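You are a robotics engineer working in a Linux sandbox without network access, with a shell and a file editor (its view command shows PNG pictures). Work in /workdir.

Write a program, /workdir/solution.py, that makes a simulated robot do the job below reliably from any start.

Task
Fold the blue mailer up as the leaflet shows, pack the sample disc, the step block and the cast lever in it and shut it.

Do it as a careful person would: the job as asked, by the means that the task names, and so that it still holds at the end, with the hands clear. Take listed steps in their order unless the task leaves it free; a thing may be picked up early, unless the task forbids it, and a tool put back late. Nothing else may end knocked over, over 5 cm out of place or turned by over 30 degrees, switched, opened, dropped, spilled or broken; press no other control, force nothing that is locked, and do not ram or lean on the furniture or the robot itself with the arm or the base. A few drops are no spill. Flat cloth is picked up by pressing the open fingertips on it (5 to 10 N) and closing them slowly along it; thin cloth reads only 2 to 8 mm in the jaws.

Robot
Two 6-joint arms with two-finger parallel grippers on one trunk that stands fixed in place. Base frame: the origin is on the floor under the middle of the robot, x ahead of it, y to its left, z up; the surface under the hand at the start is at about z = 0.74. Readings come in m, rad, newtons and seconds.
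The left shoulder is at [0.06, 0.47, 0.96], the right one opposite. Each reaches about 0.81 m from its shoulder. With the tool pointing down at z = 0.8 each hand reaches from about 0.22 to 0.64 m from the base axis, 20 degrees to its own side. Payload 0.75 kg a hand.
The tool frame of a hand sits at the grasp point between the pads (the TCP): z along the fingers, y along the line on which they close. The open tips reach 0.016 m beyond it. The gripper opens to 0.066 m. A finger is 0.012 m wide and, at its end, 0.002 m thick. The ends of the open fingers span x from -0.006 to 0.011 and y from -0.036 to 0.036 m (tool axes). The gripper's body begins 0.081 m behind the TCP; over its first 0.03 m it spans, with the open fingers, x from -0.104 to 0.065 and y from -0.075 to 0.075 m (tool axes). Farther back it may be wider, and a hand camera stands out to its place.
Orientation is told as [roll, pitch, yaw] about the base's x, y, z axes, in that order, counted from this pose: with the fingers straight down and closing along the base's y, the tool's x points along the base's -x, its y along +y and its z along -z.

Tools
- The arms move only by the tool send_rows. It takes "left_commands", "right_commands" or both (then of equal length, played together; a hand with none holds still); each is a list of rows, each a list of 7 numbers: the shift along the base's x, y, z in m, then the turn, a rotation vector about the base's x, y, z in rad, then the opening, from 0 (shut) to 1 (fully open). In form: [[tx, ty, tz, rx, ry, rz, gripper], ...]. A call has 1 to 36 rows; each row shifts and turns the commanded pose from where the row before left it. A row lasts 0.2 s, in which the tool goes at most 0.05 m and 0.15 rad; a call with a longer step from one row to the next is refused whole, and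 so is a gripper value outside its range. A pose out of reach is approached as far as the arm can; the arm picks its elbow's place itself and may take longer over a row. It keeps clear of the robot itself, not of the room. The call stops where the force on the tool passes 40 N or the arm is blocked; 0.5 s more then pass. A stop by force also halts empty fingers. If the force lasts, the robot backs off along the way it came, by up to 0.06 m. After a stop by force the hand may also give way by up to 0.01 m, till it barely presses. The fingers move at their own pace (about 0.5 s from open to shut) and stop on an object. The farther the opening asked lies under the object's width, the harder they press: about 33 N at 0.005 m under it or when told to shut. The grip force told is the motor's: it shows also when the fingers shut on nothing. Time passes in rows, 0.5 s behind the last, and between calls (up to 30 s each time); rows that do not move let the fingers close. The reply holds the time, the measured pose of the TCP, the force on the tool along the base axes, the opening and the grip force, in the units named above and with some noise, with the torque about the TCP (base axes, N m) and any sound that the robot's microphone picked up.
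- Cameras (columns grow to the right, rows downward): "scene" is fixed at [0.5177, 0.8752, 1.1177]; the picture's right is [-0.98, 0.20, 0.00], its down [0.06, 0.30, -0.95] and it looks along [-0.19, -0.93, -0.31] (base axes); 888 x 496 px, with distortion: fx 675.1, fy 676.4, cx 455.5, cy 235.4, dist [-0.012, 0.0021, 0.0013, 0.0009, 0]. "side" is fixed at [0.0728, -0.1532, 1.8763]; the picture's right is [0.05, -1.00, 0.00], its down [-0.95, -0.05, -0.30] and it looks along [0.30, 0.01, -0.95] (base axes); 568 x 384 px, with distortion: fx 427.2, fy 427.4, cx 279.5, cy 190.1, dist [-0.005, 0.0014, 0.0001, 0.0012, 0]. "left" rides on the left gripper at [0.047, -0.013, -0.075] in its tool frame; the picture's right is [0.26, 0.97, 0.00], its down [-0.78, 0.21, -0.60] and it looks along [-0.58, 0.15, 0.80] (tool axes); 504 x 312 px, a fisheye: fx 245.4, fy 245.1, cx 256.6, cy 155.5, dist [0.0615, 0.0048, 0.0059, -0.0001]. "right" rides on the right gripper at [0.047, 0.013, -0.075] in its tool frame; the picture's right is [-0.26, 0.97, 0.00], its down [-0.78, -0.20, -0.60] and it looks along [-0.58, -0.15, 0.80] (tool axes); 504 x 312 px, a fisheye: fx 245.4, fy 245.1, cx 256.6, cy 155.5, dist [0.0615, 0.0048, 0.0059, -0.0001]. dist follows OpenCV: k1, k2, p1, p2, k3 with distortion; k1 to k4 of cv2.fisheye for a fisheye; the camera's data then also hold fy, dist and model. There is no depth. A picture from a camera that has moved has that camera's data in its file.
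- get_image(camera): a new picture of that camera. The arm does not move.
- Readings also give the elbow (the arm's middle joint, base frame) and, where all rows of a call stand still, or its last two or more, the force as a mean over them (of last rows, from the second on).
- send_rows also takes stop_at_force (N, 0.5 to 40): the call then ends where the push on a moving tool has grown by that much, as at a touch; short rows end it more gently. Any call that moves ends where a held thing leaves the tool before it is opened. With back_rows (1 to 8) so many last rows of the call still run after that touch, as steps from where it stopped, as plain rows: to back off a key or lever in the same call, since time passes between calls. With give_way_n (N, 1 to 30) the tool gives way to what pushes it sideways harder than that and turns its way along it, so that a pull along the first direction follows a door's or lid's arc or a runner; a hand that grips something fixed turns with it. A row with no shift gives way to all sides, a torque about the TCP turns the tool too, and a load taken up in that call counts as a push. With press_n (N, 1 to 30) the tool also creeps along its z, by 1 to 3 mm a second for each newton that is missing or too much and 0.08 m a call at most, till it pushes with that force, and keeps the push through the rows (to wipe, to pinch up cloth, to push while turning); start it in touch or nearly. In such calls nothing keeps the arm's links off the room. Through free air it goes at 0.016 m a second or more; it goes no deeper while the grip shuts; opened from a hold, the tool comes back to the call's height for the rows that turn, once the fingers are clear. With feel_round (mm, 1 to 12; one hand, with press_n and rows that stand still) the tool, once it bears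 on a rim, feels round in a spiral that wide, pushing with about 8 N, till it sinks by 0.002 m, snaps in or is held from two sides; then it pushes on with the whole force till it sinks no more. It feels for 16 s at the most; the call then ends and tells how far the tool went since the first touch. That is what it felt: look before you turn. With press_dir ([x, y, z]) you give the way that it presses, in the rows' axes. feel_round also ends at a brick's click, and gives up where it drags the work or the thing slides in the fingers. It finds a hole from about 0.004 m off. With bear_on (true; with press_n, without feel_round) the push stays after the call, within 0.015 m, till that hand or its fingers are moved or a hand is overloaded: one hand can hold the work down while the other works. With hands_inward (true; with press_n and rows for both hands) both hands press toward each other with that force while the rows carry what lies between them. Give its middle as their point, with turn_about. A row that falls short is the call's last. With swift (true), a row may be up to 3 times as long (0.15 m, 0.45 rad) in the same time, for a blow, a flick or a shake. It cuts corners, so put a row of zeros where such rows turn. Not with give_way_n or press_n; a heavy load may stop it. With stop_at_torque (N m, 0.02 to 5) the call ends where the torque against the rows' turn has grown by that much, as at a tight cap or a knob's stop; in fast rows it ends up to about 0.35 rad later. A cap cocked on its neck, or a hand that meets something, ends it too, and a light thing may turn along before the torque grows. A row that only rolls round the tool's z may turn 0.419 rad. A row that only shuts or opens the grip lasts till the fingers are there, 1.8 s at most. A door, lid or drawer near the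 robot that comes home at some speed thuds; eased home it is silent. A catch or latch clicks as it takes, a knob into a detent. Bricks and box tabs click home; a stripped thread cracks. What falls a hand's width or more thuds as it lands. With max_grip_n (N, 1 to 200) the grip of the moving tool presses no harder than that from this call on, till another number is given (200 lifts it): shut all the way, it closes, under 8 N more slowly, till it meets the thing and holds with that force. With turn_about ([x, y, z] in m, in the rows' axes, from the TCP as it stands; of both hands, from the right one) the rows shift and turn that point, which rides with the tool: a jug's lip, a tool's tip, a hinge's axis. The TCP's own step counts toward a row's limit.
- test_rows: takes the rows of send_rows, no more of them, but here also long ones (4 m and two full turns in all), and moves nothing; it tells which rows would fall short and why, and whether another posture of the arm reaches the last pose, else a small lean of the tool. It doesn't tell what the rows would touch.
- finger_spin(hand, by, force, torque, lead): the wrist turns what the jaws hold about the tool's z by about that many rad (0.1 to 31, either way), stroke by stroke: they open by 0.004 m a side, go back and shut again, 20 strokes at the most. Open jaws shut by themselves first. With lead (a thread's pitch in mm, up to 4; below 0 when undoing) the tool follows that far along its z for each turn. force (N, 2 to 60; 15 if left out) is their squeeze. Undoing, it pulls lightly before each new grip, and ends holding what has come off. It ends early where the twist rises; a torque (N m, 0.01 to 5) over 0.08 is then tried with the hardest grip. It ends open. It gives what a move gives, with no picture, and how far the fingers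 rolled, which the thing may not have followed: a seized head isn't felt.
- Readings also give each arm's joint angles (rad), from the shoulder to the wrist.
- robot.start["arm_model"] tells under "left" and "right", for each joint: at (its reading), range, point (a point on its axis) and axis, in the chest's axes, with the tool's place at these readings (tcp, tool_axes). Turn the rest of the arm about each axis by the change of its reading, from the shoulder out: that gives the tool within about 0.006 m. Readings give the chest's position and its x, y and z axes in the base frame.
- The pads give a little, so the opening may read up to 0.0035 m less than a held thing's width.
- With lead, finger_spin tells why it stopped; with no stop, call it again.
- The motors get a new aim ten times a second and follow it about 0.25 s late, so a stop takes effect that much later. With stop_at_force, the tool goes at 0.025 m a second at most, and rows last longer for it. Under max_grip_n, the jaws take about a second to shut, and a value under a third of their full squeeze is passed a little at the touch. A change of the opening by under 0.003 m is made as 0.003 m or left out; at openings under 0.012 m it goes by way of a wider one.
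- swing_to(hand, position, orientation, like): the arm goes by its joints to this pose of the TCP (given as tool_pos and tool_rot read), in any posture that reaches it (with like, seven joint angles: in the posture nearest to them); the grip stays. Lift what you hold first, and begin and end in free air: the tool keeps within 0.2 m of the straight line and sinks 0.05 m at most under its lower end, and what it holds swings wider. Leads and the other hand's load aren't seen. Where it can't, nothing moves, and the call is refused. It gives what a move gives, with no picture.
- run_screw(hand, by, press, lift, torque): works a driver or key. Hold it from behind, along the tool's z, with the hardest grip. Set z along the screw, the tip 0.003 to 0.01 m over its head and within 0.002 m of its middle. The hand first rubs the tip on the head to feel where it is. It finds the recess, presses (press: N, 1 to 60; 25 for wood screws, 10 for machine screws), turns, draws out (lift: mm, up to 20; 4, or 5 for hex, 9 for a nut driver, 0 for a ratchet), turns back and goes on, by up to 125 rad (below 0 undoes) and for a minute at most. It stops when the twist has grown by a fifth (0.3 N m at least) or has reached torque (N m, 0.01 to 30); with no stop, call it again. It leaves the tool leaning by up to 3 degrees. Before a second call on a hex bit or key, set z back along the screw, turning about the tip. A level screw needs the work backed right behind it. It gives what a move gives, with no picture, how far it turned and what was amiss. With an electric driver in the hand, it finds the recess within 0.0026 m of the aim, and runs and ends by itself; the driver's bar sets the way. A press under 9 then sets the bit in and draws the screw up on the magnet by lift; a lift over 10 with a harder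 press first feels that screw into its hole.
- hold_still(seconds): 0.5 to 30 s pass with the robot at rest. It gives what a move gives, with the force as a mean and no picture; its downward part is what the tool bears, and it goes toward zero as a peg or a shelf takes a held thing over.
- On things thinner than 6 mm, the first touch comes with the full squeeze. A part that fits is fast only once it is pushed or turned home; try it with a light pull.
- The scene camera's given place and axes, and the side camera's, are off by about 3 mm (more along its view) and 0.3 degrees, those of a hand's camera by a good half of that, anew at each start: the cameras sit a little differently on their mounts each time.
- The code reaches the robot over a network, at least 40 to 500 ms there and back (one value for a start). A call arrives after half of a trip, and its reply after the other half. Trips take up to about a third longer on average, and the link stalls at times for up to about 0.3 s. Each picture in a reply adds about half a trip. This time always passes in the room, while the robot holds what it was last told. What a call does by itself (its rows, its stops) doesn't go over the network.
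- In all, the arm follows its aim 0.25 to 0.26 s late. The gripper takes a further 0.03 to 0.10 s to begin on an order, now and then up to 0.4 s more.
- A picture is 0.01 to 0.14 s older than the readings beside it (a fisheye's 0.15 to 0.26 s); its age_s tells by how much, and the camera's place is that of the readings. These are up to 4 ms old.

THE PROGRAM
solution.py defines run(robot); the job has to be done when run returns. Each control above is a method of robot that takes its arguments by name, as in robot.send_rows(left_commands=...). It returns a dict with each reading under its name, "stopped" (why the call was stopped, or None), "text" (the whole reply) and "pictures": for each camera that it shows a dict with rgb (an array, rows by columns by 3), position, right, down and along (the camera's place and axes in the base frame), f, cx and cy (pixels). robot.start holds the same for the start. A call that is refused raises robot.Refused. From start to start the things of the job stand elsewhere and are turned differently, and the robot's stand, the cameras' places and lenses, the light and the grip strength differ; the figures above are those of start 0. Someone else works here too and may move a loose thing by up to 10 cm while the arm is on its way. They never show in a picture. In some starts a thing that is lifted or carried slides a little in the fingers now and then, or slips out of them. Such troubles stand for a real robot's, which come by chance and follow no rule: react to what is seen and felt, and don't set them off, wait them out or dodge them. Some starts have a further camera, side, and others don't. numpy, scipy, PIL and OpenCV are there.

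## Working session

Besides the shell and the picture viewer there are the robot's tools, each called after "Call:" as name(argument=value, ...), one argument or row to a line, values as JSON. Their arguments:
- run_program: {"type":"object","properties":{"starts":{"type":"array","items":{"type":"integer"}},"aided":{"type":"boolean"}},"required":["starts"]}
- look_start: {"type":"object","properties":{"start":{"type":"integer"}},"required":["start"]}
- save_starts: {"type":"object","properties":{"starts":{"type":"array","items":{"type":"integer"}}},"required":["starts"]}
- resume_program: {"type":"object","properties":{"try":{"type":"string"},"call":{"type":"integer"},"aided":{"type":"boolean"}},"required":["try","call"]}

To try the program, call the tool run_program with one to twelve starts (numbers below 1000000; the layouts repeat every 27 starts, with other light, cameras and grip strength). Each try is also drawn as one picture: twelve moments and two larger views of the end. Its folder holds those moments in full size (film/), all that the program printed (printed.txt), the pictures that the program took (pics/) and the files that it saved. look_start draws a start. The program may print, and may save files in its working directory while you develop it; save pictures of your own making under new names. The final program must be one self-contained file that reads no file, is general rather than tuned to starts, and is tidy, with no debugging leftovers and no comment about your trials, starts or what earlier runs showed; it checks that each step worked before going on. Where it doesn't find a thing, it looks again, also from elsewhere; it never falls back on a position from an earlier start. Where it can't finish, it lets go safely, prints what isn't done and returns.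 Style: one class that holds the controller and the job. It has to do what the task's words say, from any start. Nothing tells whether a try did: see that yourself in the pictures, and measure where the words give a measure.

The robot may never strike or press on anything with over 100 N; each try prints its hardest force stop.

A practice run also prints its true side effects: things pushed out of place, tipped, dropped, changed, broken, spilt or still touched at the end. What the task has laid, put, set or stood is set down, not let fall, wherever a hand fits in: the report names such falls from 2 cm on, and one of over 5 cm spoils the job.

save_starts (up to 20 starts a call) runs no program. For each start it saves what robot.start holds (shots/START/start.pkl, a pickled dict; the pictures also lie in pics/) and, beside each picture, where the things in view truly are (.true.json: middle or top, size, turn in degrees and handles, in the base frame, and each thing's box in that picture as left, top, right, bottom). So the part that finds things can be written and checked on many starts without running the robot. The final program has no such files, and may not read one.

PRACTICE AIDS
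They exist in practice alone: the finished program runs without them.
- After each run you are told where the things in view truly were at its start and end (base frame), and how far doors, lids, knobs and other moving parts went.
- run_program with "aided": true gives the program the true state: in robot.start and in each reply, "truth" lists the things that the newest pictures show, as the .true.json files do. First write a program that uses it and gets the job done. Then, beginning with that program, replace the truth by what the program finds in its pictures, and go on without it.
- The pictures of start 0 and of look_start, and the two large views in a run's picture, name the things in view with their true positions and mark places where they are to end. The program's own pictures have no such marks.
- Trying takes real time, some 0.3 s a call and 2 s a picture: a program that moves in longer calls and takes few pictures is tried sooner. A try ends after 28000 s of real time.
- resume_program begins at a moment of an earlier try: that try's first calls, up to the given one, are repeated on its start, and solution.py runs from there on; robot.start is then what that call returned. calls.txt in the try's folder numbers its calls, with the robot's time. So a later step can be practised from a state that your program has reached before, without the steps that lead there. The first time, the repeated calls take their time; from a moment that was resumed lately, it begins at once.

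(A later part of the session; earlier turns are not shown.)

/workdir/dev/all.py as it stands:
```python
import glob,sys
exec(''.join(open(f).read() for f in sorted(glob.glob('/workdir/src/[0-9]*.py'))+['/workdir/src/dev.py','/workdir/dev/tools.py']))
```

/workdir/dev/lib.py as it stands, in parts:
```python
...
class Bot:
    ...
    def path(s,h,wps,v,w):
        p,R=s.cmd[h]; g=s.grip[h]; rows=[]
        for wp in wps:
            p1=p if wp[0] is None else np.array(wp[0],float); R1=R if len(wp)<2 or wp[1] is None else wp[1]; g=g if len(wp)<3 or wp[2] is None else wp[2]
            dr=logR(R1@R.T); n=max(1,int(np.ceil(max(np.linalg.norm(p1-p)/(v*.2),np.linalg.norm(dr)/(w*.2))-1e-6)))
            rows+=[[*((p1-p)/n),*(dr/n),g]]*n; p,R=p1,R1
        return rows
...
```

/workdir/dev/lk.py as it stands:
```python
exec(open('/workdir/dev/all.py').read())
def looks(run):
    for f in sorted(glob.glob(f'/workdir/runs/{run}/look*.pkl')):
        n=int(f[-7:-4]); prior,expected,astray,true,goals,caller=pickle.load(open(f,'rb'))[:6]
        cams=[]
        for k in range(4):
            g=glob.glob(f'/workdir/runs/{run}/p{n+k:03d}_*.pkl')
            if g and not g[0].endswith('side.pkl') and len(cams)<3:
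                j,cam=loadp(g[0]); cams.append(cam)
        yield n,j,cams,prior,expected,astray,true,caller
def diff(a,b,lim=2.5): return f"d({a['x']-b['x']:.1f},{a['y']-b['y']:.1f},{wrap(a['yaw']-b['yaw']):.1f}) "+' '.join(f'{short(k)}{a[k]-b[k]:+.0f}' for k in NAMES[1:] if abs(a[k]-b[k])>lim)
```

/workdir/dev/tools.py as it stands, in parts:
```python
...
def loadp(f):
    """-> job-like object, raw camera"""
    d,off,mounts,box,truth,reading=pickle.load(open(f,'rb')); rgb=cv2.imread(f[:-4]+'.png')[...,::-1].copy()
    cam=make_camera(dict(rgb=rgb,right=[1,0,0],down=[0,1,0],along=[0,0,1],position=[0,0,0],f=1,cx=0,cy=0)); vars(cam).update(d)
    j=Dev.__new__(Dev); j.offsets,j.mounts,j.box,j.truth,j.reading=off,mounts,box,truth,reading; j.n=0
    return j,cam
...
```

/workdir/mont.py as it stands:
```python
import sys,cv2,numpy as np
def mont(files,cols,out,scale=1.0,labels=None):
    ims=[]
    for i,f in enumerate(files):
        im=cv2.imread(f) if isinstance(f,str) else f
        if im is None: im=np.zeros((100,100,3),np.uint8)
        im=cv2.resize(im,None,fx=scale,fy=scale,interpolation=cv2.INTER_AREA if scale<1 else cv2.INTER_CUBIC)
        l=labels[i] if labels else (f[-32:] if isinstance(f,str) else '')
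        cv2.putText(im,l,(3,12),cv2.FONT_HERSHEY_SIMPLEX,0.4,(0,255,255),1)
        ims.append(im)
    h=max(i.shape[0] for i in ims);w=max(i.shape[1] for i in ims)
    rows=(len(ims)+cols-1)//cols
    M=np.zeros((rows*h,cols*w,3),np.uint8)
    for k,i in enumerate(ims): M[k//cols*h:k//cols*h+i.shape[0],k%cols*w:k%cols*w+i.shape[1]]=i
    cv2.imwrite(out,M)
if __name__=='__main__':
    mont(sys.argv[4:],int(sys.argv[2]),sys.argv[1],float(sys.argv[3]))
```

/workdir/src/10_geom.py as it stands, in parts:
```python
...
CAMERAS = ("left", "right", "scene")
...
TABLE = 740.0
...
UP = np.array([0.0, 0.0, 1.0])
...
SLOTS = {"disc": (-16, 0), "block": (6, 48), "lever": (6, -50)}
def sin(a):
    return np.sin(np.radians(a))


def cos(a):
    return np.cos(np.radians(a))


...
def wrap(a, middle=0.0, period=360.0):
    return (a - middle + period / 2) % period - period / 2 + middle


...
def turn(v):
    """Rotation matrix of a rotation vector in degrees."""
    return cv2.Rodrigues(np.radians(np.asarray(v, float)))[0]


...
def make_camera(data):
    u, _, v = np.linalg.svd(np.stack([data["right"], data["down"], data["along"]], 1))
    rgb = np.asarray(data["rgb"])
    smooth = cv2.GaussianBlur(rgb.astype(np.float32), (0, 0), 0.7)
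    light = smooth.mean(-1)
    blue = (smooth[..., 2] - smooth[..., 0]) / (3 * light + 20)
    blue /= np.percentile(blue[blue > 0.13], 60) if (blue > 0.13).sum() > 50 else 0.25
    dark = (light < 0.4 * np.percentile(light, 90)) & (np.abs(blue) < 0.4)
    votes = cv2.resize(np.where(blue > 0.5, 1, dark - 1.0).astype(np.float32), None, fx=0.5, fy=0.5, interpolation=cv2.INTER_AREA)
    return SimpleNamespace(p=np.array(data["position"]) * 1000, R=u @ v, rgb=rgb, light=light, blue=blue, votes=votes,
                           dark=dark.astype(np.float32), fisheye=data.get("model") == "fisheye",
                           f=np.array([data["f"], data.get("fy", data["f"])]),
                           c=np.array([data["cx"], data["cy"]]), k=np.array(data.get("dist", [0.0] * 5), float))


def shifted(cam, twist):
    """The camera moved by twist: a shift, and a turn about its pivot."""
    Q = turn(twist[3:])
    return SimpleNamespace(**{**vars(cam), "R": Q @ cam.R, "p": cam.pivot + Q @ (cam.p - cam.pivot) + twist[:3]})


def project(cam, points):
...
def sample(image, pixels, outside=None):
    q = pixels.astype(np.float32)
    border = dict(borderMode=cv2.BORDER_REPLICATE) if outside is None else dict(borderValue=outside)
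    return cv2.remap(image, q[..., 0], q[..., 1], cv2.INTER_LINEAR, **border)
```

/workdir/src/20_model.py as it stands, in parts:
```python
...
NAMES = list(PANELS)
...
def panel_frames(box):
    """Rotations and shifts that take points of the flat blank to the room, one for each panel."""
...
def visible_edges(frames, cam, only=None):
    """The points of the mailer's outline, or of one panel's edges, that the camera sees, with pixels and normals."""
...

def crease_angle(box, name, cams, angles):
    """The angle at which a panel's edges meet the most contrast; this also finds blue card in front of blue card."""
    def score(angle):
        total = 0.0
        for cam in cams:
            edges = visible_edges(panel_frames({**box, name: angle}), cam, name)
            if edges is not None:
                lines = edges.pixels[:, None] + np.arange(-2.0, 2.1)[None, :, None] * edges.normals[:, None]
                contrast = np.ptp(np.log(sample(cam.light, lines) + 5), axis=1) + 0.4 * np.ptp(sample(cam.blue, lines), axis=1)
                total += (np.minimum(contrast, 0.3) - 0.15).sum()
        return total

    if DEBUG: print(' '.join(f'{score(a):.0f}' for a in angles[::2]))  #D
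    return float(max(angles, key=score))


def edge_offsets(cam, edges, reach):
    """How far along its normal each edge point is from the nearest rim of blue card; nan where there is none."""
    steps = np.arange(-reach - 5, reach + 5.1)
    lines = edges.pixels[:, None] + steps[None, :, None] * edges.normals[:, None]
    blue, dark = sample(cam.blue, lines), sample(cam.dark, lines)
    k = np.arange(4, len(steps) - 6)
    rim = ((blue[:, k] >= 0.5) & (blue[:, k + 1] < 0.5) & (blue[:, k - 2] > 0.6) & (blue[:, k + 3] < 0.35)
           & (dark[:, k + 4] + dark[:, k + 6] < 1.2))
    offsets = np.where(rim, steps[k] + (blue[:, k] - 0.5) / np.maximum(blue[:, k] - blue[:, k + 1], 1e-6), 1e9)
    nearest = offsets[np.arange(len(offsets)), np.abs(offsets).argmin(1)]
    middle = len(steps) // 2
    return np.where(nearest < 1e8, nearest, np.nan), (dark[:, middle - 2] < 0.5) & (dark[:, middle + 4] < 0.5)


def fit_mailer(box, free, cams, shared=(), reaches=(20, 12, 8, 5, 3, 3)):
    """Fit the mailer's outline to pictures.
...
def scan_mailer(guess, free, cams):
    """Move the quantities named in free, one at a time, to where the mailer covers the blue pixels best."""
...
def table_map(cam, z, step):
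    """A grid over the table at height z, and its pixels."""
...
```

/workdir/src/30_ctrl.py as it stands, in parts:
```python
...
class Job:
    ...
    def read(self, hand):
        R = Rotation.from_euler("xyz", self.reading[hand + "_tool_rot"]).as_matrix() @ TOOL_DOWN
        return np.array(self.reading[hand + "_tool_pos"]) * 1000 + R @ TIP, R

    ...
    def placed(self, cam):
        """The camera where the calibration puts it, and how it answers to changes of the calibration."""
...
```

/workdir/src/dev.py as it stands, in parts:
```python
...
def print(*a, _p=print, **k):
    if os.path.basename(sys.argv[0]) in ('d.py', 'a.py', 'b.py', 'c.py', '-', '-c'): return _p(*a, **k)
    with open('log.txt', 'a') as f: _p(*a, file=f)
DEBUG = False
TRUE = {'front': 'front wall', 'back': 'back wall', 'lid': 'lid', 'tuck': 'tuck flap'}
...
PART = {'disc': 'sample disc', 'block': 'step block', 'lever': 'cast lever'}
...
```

```bash
cd /workdir; cat > /tmp/a.py <<'EOF'
exec(open('/workdir/dev/lk.py').read())
def locate(guess,expected,astray,cams):
    free={'x':astray,'y':astray,'yaw':astray/2.5,**dict.fromkeys(expected,12.)}
    box=scan_mailer(guess,free,cams)
    free={**{k:(1.5 if abs(guess[k])<1.5 else 4.) for k in NAMES[1:]},**free}
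    return fit_mailer(box,free,cams,reaches=(12,8,5,3,3))
def sc(box,name,cam,angle):
    e=visible_edges(panel_frames({**box,name:angle}),cam,name)
    if e is None: return 0,0
    k=e.points[:,2]>TABLE+8
    if not k.any(): return 0,0
    lines=e.pixels[k,None]+np.arange(-3.,3.1)[None,:,None]*e.normals[k,None]
    b=sample(cam.blue,lines); L=np.log(sample(cam.light,lines)+5)
    both=np.minimum(b[:,0],b[:,-1])
    ridge=np.clip(both-b[:,2:-2].min(1),0,.3)/.3*(both>.5)
    step=np.clip(L[:,-2]-L[:,1],0,.2)/.2*(both>.5)
    return ridge.sum(),step.sum()
for run,ns in (('072_start0',(364,376,392)),('077_start0',(398,462,475,491))):
  for n,j,cams,prior,expected,astray,true,caller in looks(run):
    if n not in ns: continue
    cams=[j.placed(c) for c in cams]
    far=[c for c in cams if c.name=='scene' or np.linalg.norm(c.p-[true['x'],true['y'],770])>220]
    f=locate(prior,expected,astray,far)
    h='left' if n<450 else 'right'
    for e in ('front','back'):
        print(n,h,e,true[f'{h} {e} ear'])
        for c in far:
            S=np.array([sc(f.box,f'{h} {e} ear',c,a) for a in np.arange(-40,141,6.)])
            if S.max()>1: print('   ',c.name[0],''.join('%3d'%v for v in S[:,0].round()),' |',''.join('%3d'%v for v in S[10:,1].round()))
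EOF
python3 /tmp/a.py | cut -c1-200
```

```text
364 left front -19.6
    l   2  2  5  3  1  6  5  5  4  2  2  2  3  2  2  2  3  2  2  1  1  2  2  2  2  1  1  1  1  1  1  |   7  7  6  7  8  8  8  7  6  6  5  5  5  5  5  4  4  5  4  3  3
    s   1  1  1  1  1  1  2  1  1  1  0  0  1  1  1  1  0  1  1  1  1  1  1  1  1  1  1  1  2  2  2  |   9  8  9  7  6  6  7  7  7  8  8  7  7  7  6  6  6  6  5  5  7
364 left back -38.3
    l   1  1  1  1  1  1  1  1  1  1  1  1  1  1  1  2  2  2  2  1  2  1  1  1  1  1  1  2  2  2  1  |   2  3  2  5  5  4  4  4  4  4  3  3  3  3  3  3  4  4  4  4  3
    s   0  0  0  0  0  0  0  0  0  0  0  1  2  1  1  1  1  1  1  1  1  0  0  0  0  0  0  0  0  0  0  |   5  5  5  5  3  3  4  3  2  2  1  1  1  1  0  1  1  1  2  2  2
376 left front 102.0
    l   1  1  1  1  1  0  1  0  0  0  1  1  1  1  1  0  1  1  1  1  1  1  4  9  9  7  3  1  1  2  1  |   5  6  6  8  9 11 12 11 12 12 12 16 25 26 24 12  9 10 10 11 10
    s   0  0  0  0  0  0  0  0  0  0  0  0  0  1  0  0  0  0  0  0  0  0  2  5  6  8  4  2  1  2  1  |   0  1  1  1  1  1  1  4  9  9  8 10 11 10 10  5  1  1  1  1  0
376 left back -38.3
    l   0  0  0  0  0  0  0  0  0  0  1  1  1  1  1  2  2  2  1  1  1  1  1  1  1  1  1  1  1  1  1  |   3  4  2  6  4  4  3  4  3  3  3  3  4  4  3  3  3  3  3  3  3
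    s   0  0  0  0  0  0  0  0  1  0  0  1  1  1  1  1  1  0  0  0  0  0  0  0  0  0  0  0  0  0  0  |   5  5  4  5  4  3  4  2  2  2  2  1  1  1  1  1  1  1  2  2  3
392 left front 101.9
    l   1  1  1  1  1  0  0  0  0  0  0  0  0  1  0  0  0  1  0  1  2  3  7 10  9  5  1  0  0  1  1  |   4  6  5  7  9 10 12 12 11 11 13 19 22 20 18  9  8  8  8  9  8
    s   0  0  0  0  0  0  0  0  0  0  0  0  0  0  0  0  0  0  0  0  0  1  1  3  6  7  5  2  1  1  1  |   1  1  1  1  1  1  1  3  6  8  9  9 10  9  9  6  1  0  1  0  0
392 left back 95
    l   2  1  1  1  1  1  1  1  1  1  1  1  1  0  1  0  1  1  1  1  1  1  1  1  2  2  2  2  1  1  1  |   3  1  4  4  4  4  4  3  3  3  2  2  2  2  3  3  3  3  4  5  5
    s   0  0  0  0  0  0  0  0  0  0  0  1  0  0  0  0  0  0  0  0  1  1  0  0  0  0  0  0  0  0  0  |   3  2  3  1  2  1  0  0  0  0  0  0  0  0  0  0  1  1  2  2  2
398 left front 101.9
    l   0  0  0  1  1  1  0  0  1  0  0  1  0  1  0  0  0  0  0  0  0  0  2 10 10  6  2  1  0  1  0  |   7  6  8  9 11 12 11 11 10 11 13 14 22 24 22 11  7  7  8  8  8
    s   0  0  0  0  0  0  0  0  0  0  0  0  1  0  0  0  0  0  0  1  0  0  1  5  7  8  6  3  1  1  0  |   1  1  1  1  1  2  2  3  7  9  8 10 11 11 10  6  1  0  1  0  1
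398 left back 89.3
    l   0  0  0  0  0  0  0  0  0  0  0  0  0  0  0  0  0  0  1  1  7 12 16  5  3  2  1  1  1  1  1  |   0  1  1  0  2  3  3  5  4  8 13 22 16  9  4  4  3  2  2  2  3
    s   0  0  0  0  0  0  0  0  0  0  0  0  0  1  0  0  0  2  4  2  2 10 14 10  7  6  2  1  1  1  1  |   1  1  2  3  5  7  8  9  5  5 15 24 22 15 13 12 11  6  4  3  3
462 right front -18.7
    r   1  2  3  4  1  5  5  4  4  3  2  3  2  2  2  3  3  3  2  2  2  2  2  2  3  1  1  1  0  0  0  |   6  6  7  7  9  9  6  5  4  3  3  3  3  3  3  3  3  3  2  3  4
    s   0  0  0  0  0  0  0  0  0  0  0  0  0  0  0  0  0  0  0  0  0  0  0  0  0  0  0  0  0  1  0  |   0  0  0  0  0  0  0  0  0  0  0  0  0  0  0  0  0  0  0  1  0
462 right back -36.8
    r   1  1  1  1  1  1  1  1  1  1  1  2  2  2  2  2  2  1  2  1  2  1  1  1  1  1  1  1  1  1  1  |   9  9  9 10  5  3  3  2  2  2  2  1  1  0  0  1  1  1  2  2  2
    s   2  2  2  2  2  2  3  3  3  2  0  0  0  0  0  0  0  0  0  0  0  0  0  1  1  1  1  2  2  2  2  |   0  0  0  0  0  0  0  0  0  0  0  0  0  0  0  0  0  0  0  0  0
475 right front 98.2
    r   0  1  1  1  1  1  0  0  0  0  0  0  0  0  0  0  1  1  1  1  2  2  5  9 10  4  2  1  1  1  2  |   1  1  3  4  5  7  8  8  7 10 12 14 22 22 15 10  8  8  7  7  8
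    s   0  0  0  1  0  0  0  0  0  0  0  0  0  0  0  0  0  0  0  0  0  0  0  0  0  0  0  0  0  0  1  |   0  0  0  0  0  0  0  0  0  0  0  0  1  1  0  0  0  0  2  1  3
475 right back -36.8
    r   1  1  1  1  1  1  1  1  1  1  1  2  2  2  2  2  2  1  2  1  1  1  1  1  1  1  2  1  1  1  1  |   8  8  8  9  4  3  3  2  1  2  1  1  1  0  1  1  1  2  2  2  3
    s   2  2  2  2  2  2  2  3  3  2  0  0  0  0  0  0  0  0  0  0  0  0  0  1  1  1  1  1  1  2  2  |   0  0  0  0  0  0  0  0  0  0  0  0  0  0  0  0  0  0  0  0  0
491 right front 98.2
    r   1  1  1  1  1  1  1  1  1  1  1  1  1  1  1  1  1  1  1  0  0  0  1  6 10 11  5  2  2  2  1  |   8  9 10 10 11 11 10 10 10 10  9 11 18 24 25 18 13 10  9  8  8
    s   0  0  0  1  1  2  1  1  1  1  1  1  1  1  1  1  1  1  1  1  1  1  1  1  0  0  0  0  1  0  0  |   0  0  0  0  0  0  0  0  0  0  0  0  0  1  0  0  0  0  1  2  4
491 right back 89.9
    r   0  0  0  0  0  0  0  0  0  0  0  0  0  0  0  0  0  0  0  0  0  6 14  8  5  4  3  3  2  2  4  |   0  0  2  0  1  1  1  1  1  1  7 11 16  9  5  4  3  3  3  3  5
    s   0  0  0  0  0  0  0  0  0  0  0  0  0  0  0  0  0  0  0  0  0  0  0  0  0  0  0  0  0  0  0  |   0  0  0  0  0  0  0  0  0  0  0  0  0  9  9  9  9  9  9  9  9
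```

```bash
cd /workdir; ls runs/072_start0/p0*.png runs/072_start0/p1[01]*.png runs/072_start5/p0[3-9]*.png runs/072_start5/p10*.png  | xargs -n1 basename | tr '\n' ' '; echo;  ls runs/077_start0/p5[5-9]*.png runs/077_start0/p6[0-6]*.png | xargs -n1 basename | tr '\n' ' '; cat shots/3/pics/000_left.true.json | python3 -c "
import json,sys
for t in json.load(sys.stdin):
    if 'mailer' not in t['name']: print(t)"
```

```text
p004_left.png p005_right.png p006_scene.png p008_left.png p010_left.png p012_left.png p014_left.png p016_left.png p018_left.png p022_right.png p024_right.png p026_right.png p028_right.png p030_right.png p032_right.png p036_left.png p037_right.png p038_scene.png p039_side.png p041_left.png p042_side.png p060_right.png p061_side.png p080_left.png p081_side.png p115_left.png p116_right.png p117_scene.png p118_side.png p030_right.png p032_right.png p036_left.png p037_right.png p038_scene.png p039_side.png p041_right.png p042_side.png p061_left.png p062_side.png p082_left.png p083_side.png p095_left.png p096_side.png 
p557_left.png p558_right.png p559_scene.png p560_side.png p562_left.png p563_side.png p591_left.png p592_right.png p593_scene.png p594_side.png p596_left.png p597_side.png p622_left.png p623_right.png p624_scene.png p625_side.png p627_right.png p628_side.png p635_right.png p636_side.png p638_right.png p639_side.png p662_left.png p663_right.png p664_scene.png p665_side.png ls: cannot access 'runs/072_start5/p10*.png': No such file or directory
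Traceback (most recent call last):
  File "<string>", line 4, in <module>
    if 'mailer' not in t['name']: print(t)
                       ~^^^^^^^^
TypeError: string indices must be integers, not 'str'
```

```bash
cd /workdir; python3 -c "
import json
d=json.load(open('shots/3/pics/000_side.true.json')); print(d.keys() if isinstance(d,dict) else type(d))
for t in d.get('things',d.get('truth',[])):
    if 'mailer' not in t['name']: print(t)"
python3 - <<'EOF'
import sys; sys.path.insert(0,'/workdir')
from mont import mont
import cv2
a='runs/072_start0/';b='runs/072_start5/';c='runs/077_start0/'
F=[a+'p036_left.png',a+'p037_right.png',a+'p038_scene.png',b+'p036_left.png',b+'p037_right.png',b+'p038_scene.png',a+'p041_left.png',a+'p060_right.png',a+'p080_left.png',b+'p041_right.png',b+'p061_left.png',b+'p082_left.png',c+'p627_right.png',c+'p635_right.png',c+'p663_right.png']
ims=[cv2.imread(f) for f in F]; ims=[cv2.resize(i,(504,282),interpolation=cv2.INTER_AREA) if i.shape[1]>600 else i for i in ims]
mont(ims,3,'v/m.png',1,[f[5:] for f in F])
EOF
```

```text
dict_keys(['time_s', 'things'])
{'name': 'sample disc', 'centre': [0.448, 0.26, 0.748], 'size': [0.05, 0.05, 0.016], 'yaw': -125.0, 'tilt': 0, 'foot_top_z': [0.74, 0.756], 'box': [161, 143, 183, 163]}
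{'name': 'step block', 'centre': [0.317, 0.346, 0.748], 'size': [0.082, 0.03, 0.017], 'yaw': 174.0, 'tilt': 0, 'foot_top_z': [0.74, 0.757], 'box': [94, 161, 129, 191]}
{'name': 'cast lever', 'centre': [0.554, -0.241, 0.748], 'size': [0.072, 0.035, 0.017], 'yaw': 75.0, 'tilt': 0, 'foot_top_z': [0.74, 0.757], 'box': [355, 207, 383, 234]}
```

View /workdir/v/m.png

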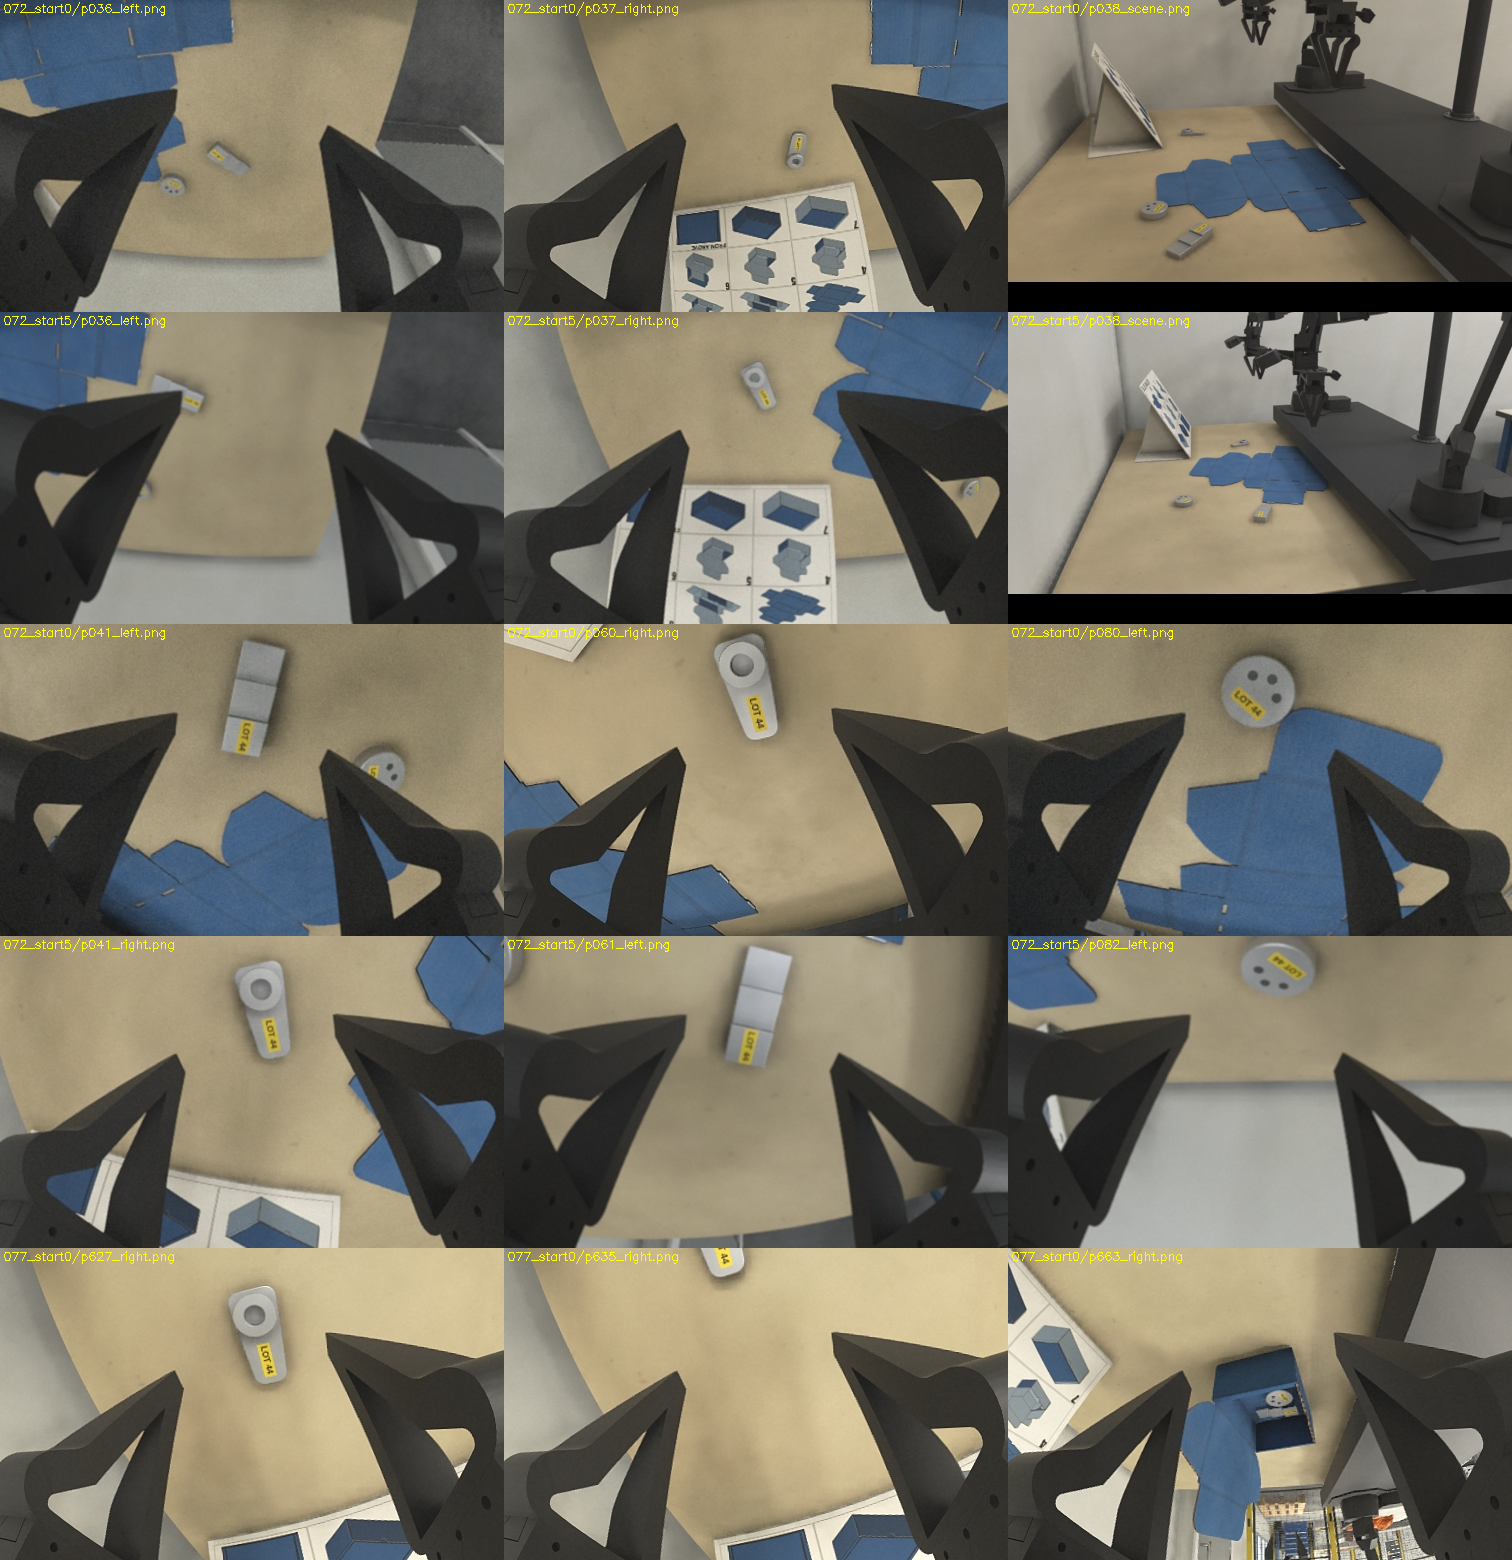

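```bash
cd /workdir; cat > /tmp/a.py <<'EOF'
exec(open('/workdir/dev/lk.py').read())
rows=[]
for s in range(27):
    st=pickle.load(open(f'shots/{s}/start.pkl','rb'))
    for name in CAMERAS:
        cam=make_camera(st['pictures'][name]); T=json.load(open(f'shots/{s}/pics/000_{name}.true.json'))['things']
        sm=cv2.GaussianBlur(cam.rgb.astype(np.float32),(0,0),.7); c=(sm[...,0]-sm[...,2])/(sm.sum(-1)+20)
        pts,px=table_map(cam,TABLE,5); k=(pts[...,0]>220)&(pts[...,0]<650)&(abs(pts[...,1])<480); v=sample(c,px,-9)[k]; L=sample(cam.light,px,0)[k]
        ok=v>.04; t=np.median(v[ok]); tl=np.median(L[ok]); bl=np.median(v[(v<-.1)&(v>-1)]) if ((v<-.1)&(v>-1)).any() else 0
        o=f'{s:2d} {name[0]} T {t:.3f} ({np.percentile(v[ok],5):.3f}..{np.percentile(v[ok],99):.3f}) L {tl:.0f} blue {bl:.2f}'
        if name=='scene':
          for th in T:
            if th['name'] in('sample disc',):
                q=project(cam,np.array(th['centre'])*1000+[0,0,4]).round().astype(int); w=c[q[1]-5:q[1]+6,q[0]-9:q[0]+10]; l=cam.light[q[1]-5:q[1]+6,q[0]-9:q[0]+10]
                if w.size: o+=f' disc {np.percentile(w,30):.3f} max {w.max():.2f} L {np.median(l):.0f}'
        if name=='scene' or s<9: print(o)
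EOF
python3 /tmp/a.py | cut -c1-200
```

```text
 0 l T 0.098 (0.080..0.106) L 137 blue -0.19
 0 r T 0.113 (0.046..0.118) L 142 blue -0.18
 0 s T 0.120 (0.077..0.126) L 131 blue -0.16 disc 0.044 max 0.34 L 127
 1 l T 0.104 (0.043..0.118) L 156 blue -0.18
 1 r T 0.075 (0.066..0.082) L 166 blue -0.21
 1 s T 0.093 (0.064..0.101) L 163 blue -0.20 disc 0.002 max 0.27 L 178
 2 l T 0.097 (0.052..0.107) L 126 blue -0.19
 2 r T 0.072 (0.063..0.077) L 135 blue -0.22
 2 s T 0.067 (0.061..0.073) L 146 blue -0.22 disc -0.027 max -0.01 L 142
 3 l T 0.076 (0.066..0.082) L 178 blue -0.21
 3 r T 0.057 (0.052..0.063) L 160 blue -0.23
 3 s T 0.084 (0.075..0.089) L 156 blue -0.20 disc -0.009 max 0.30 L 158
 4 l T 0.095 (0.057..0.105) L 133 blue -0.19
 4 r T 0.093 (0.070..0.101) L 142 blue -0.20
 4 s T 0.088 (0.075..0.096) L 138 blue -0.20 disc -0.006 max 0.32 L 141
 5 l T 0.083 (0.070..0.091) L 146 blue -0.21
 5 r T 0.099 (0.074..0.105) L 130 blue -0.19
 5 s T 0.097 (0.058..0.103) L 151 blue -0.19 disc 0.014 max 0.20 L 138
 6 l T 0.113 (0.052..0.120) L 161 blue -0.17
 6 r T 0.102 (0.056..0.113) L 184 blue -0.18
 6 s T 0.106 (0.063..0.116) L 182 blue -0.17 disc 0.021 max 0.31 L 177
 7 l T 0.115 (0.047..0.129) L 167 blue -0.16
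 7 r T 0.103 (0.077..0.111) L 174 blue -0.18
 7 s T 0.109 (0.084..0.117) L 158 blue -0.17 disc 0.023 max 0.38 L 151
 8 l T 0.072 (0.063..0.081) L 173 blue -0.21
 8 r T 0.097 (0.068..0.103) L 170 blue -0.19
 8 s T 0.060 (0.054..0.067) L 182 blue -0.22 disc -0.028 max 0.18 L 167
 9 s T 0.098 (0.076..0.112) L 180 blue -0.18 disc 0.018 max 0.11 L 169
10 s T 0.076 (0.071..0.082) L 194 blue -0.20 disc -0.004 max 0.28 L 190
11 s T 0.094 (0.067..0.100) L 133 blue -0.20 disc 0.001 max 0.37 L 134
12 s T 0.138 (0.066..0.146) L 155 blue -0.14 disc 0.080 max 0.23 L 149
13 s T 0.067 (0.060..0.073) L 152 blue -0.21 disc -0.024 max 0.28 L 149
14 s T 0.083 (0.074..0.090) L 158 blue -0.21 disc -0.007 max 0.34 L 163
15 s T 0.088 (0.077..0.095) L 137 blue -0.20 disc -0.002 max 0.32 L 137
16 s T 0.094 (0.082..0.102) L 149 blue -0.20 disc 0.002 max 0.31 L 140
17 s T 0.104 (0.064..0.109) L 126 blue -0.18 disc 0.014 max 0.33 L 132
18 s T 0.121 (0.084..0.129) L 143 blue -0.17 disc 0.029 max 0.37 L 141
19 s T 0.115 (0.069..0.122) L 141 blue -0.17 disc 0.042 max 0.31 L 137
20 s T 0.089 (0.070..0.097) L 156 blue -0.19 disc -0.000 max 0.05 L 154
21 s T 0.060 (0.054..0.065) L 156 blue -0.22 disc -0.015 max 0.24 L 152
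22 s T 0.105 (0.057..0.110) L 149 blue -0.18 disc 0.013 max 0.08 L 151
23 s T 0.079 (0.069..0.087) L 168 blue -0.20 disc -0.004 max 0.18 L 160
24 s T 0.069 (0.061..0.075) L 180 blue -0.21 disc -0.021 max 0.28 L 169
25 s T 0.098 (0.089..0.104) L 140 blue -0.19 disc 0.005 max 0.32 L 142
26 s T 0.109 (0.073..0.114) L 162 blue -0.17 disc 0.016 max 0.22 L 157
```

```bash
cd /workdir; python3 - <<'EOF'
p='src/10_geom.py'; s=open(p).read()
old=s[s.index('    blue = (smooth[..., 2] - smooth[..., 0])'):s.index('def shifted')]
new='''    warmth = (smooth[..., 0] - smooth[..., 2]) / (3 * light + 20)
    blue = warmth / (np.percentile(warmth[warmth < -0.11], 40) if (warmth < -0.11).sum() > 50 else -0.2)
    dark = (light < 0.4 * np.percentile(light, 90)) & (np.abs(blue) < 0.4)
    votes = cv2.resize(np.where(blue > 0.5, 1, dark - 1.0).astype(np.float32), None, fx=0.5, fy=0.5, interpolation=cv2.INTER_AREA)
    return SimpleNamespace(p=np.array(data["position"]) * 1000, R=u @ v, rgb=rgb, light=light, warmth=warmth, blue=blue,
                           votes=votes, dark=dark.astype(np.float32), fisheye=data.get("model") == "fisheye",
                           f=np.array([data["f"], data.get("fy", data["f"])]),
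                           c=np.array([data["cx"], data["cy"]]), k=np.array(data.get("dist", [0.0] * 5), float))


'''
s=s.replace(old,new); open(p,'w').write(s)

p='src/20_model.py'; s=open(p).read()
old=s[s.index('def crease_angle'):s.index('def edge_offsets')]
new='''def ear_angle(box, name, cams):
    """The angle of an ear that stands in front of blue card, found by its pale cut edge; None if none is seen."""
    def pale(angle, cam):
        edges = visible_edges(panel_frames({**box, name: angle}), cam, name)
        if edges is None:
            return 0.0
        blue = sample(cam.blue, edges.pixels[:, None] + np.arange(-3.0, 3.1)[None, :, None] * edges.normals[:, None])
        beside = np.minimum(blue[:, 0], blue[:, -1])
        return (np.clip((beside - blue[:, 2:-2].min(1)) / 0.3, 0, 1) * (beside > 0.5) * (edges.points[:, 2] > TABLE + 8)).sum()

    angles = np.arange(30.0, 150.0, 3.0)
    scores = np.array([sum(pale(angle, cam) for cam in cams) for angle in angles])
    print('   ear', scores.round().astype(int)[::2])  #D
    return float(angles[scores.argmax()]) if scores.max() > np.median(scores) + 4 else None


'''
s=s.replace(old,new); open(p,'w').write(s)
EOF
cat > src/25_parts.py <<'EOF'

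# --------------------------------------------------------------------------------- parts

OUTLINES = {"disc": [(25.5 * cos(a), 25.5 * sin(a)) for a in range(0, 360, 15)],
            "block": [(-41.5, -15.5), (41.5, -15.5), (41.5, 15.5), (-41.5, 15.5)],
            "lever": [(-36.5, -11), (-31, -17.5), (31, -13.5), (36.5, -8), (36.5, 8), (31, 13.5), (-31, 17.5), (-36.5, 11)]}


def part_votes(cam):
    """1 where a picture shows a grey part or its yellow label, -1 for table or card, 0 for the dark robot."""
    table = max(np.arange(0.045, 0.16, 0.004),
                key=lambda level: (abs(cam.warmth - level) < 0.01).sum() + 0.2 * (abs(cam.warmth - level + 0.29) < 0.02).sum())
    warmth = cam.warmth - table
    grey = (-0.16 < warmth) & (warmth < -0.045)
    dark = cv2.dilate((grey & (cam.light < 0.42 * np.percentile(cam.light, 90))).astype(np.uint8), np.ones((3, 3)))
    return np.where(dark, 0, np.where(grey | (warmth > 0.06), 1, -1)).astype(np.float32)


def search_parts(cams, names, step=2):
    """Where each named part fits a top view of the table best: name -> (score, x, y, heading of its length)."""
    total, weight = 0, 1e-6
    for cam in cams:
        points, pixels = table_map(cam, TABLE + 9, step)
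        votes = sample(part_votes(cam), pixels, 0)
        trust = ((cam.p[2] - TABLE) * 100 / ((points - cam.p) ** 2).sum(-1)) ** 2
        total, weight = total + votes * trust, weight + abs(votes) * trust
    size = 56 // step
    view = cv2.copyMakeBorder((total / weight).astype(np.float32), *[size] * 4, cv2.BORDER_CONSTANT, value=0)
    scores, axes = {}, {}
    for name in names:
        headings, maps = np.arange(0, {"disc": 1, "block": 180, "lever": 360}[name], 4), []
        for axis in headings:
            corners = (np.array(OUTLINES[name]) @ turn(UP * axis)[:2, :2].T)[:, ::-1] / step + size
            inside = cv2.fillConvexPoly(np.zeros((2 * size + 1,) * 2, np.uint8), np.round(corners * 16).astype(np.int32), 1, shift=4)
            ring = cv2.dilate(inside, cv2.getStructuringElement(cv2.MORPH_ELLIPSE, (20 // step + 1,) * 2)) - inside
            maps.append(cv2.matchTemplate(view, (inside / inside.sum() - ring / ring.sum()).astype(np.float32) / 2, cv2.TM_CCORR))
        scores[name], axes[name] = np.max(maps, 0), headings[np.argmax(maps, 0)]
    found = {}
    while scores:
        name = max(scores, key=lambda name: scores[name].max())
        score = scores.pop(name)
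        at = np.unravel_index(score.argmax(), score.shape)
        found[name] = (float(score[at]), *points[at][:2], float(axes[name][at]))
        for other in scores.values():
            other[np.linalg.norm(points - points[at], axis=-1) < 30] = -1
    DBG[:] = [view[size:-size, size:-size]]  #D
    return found

EOF
sed -i 's/^DEBUG = False/DBG = []/' src/dev.py
cat > /tmp/a.py <<'EOF'
exec(open('/workdir/dev/lk.py').read())
def rep(found,truth):
    o=''
    for k,(sc,x,y,a) in found.items():
        t=truth.get(PART[k]); o+=f' | {k} {sc:.2f}'+(f" d({x-t['centre'][0]*1000:.0f},{y-t['centre'][1]*1000:.0f},{wrap(a-t['yaw'],0,180) if k!='disc' else 0:.0f})" if t else '')
    return o
ims=[]
for run,groups in (('072_start0',[(36,37,38),(36,37),(41,),(60,),(80,)]),('072_start5',[(36,37,38),(36,37),(41,),(61,),(82,),(95,)]),('077_start0',[(562,),(596,),(627,),(635,),(638,),(662,663,664)])):
    for g in groups:
        cams=[]
        for n in g: j,c=loadp(glob.glob(f'runs/{run}/p{n:03d}_*.pkl')[0]); cams.append(j.placed(c))
        j2,_=loadp(glob.glob(f'runs/{run}/p{g[-1]+1 if len(g)!=2 else 39:03d}_*.pkl')[0])
        t=time.time(); f=search_parts(cams,list(SLOTS)); print(run[-1],g,'%.1fs'%(time.time()-t),rep(f,j2.truth))
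        ims.append(cv2.cvtColor(((DBG[0][::-1,::-1]+1)*127).astype(np.uint8),cv2.COLOR_GRAY2BGR))
mont(ims,4,'v/m.png',.6)
EOF
python3 /tmp/a.py | cut -c1-200
```

```text
0 (36, 37, 38) 1.6s  | lever 0.75 d(6,0,0) | block 0.61 d(-279,-937,-46) | disc 0.57 d(-390,-756,0)
0 (36, 37) 1.2s  | lever 0.78 d(26,596,60) | block 0.66 d(-17,-593,-50) | disc 0.60 d(8,0,0)
0 (41,) 1.0s  | block 0.90 d(1,1,2) | disc 0.51 d(6,-2,0) | lever 0.46 d(42,616,56)
0 (60,) 0.8s  | lever 0.85 d(6,0,0) | block 0.53 d(203,-600,43) | disc 0.28 d(22,-380,0)
0 (80,) 0.9s  | disc 0.91 d(2,2,0) | lever 0.47 d(-255,772,85) | block 0.36 d(-21,-892,79)
5 (36, 37, 38) 1.1s  | lever 0.85 d(-2,2,-1) | block 0.80 d(-2,1,-2) | disc 0.57 d(0,5,0)
5 (36, 37) 0.9s  | lever 0.85 d(-2,2,-1) | block 0.66 d(-2,3,-2) | disc 0.58 d(2,9,0)
5 (41,) 0.9s  | lever 0.89 d(0,2,-1) | block 0.53 d(258,-767,86) | disc 0.42 d(86,-323,0)
5 (61,) 0.8s  | block 0.89 d(-2,5,2) | lever 0.51 d(136,980,0) | disc 0.38 d(-410,435,0)
5 (82,) 0.8s  | disc 0.83 d(2,3,0) | block 0.50 d(384,-173,-88) | lever 0.42 d(142,200,88)
5 (95,) 1.0s  | disc 0.89 d(-4,6,0) | lever 0.29 d(22,470,64) | block 0.28 d(28,-343,32)
0 (562,) 0.8s  | disc 0.89 d(4,-1,0) | lever 0.70 d(3,878,1) | block 0.42 d(27,2,3)
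0 (596,) 0.9s  | block 0.87 d(5,4,-1) | lever 0.48 d(41,882,1) | disc 0.39 d(84,495,0)
0 (627,) 0.8s  | lever 0.87 d(5,0,1) | block 0.55 d(355,-539,-88) | disc 0.48 d(333,-298,0)
0 (635,) 0.8s  | block 0.57 d(405,-437,-8) | lever 0.53 d(340,-98,-75) | disc 0.50 d(333,-302,0)
0 (638,) 0.9s  | lever 0.87 d(6,0,1) | block 0.52 d(347,-505,88) | disc 0.43 d(373,-374,0)
0 (662, 663, 664) 1.0s  | lever 0.56 d(528,-351,84) | block 0.54 d(-245,-307,-4) | disc 0.45 d(537,-284,0)
```

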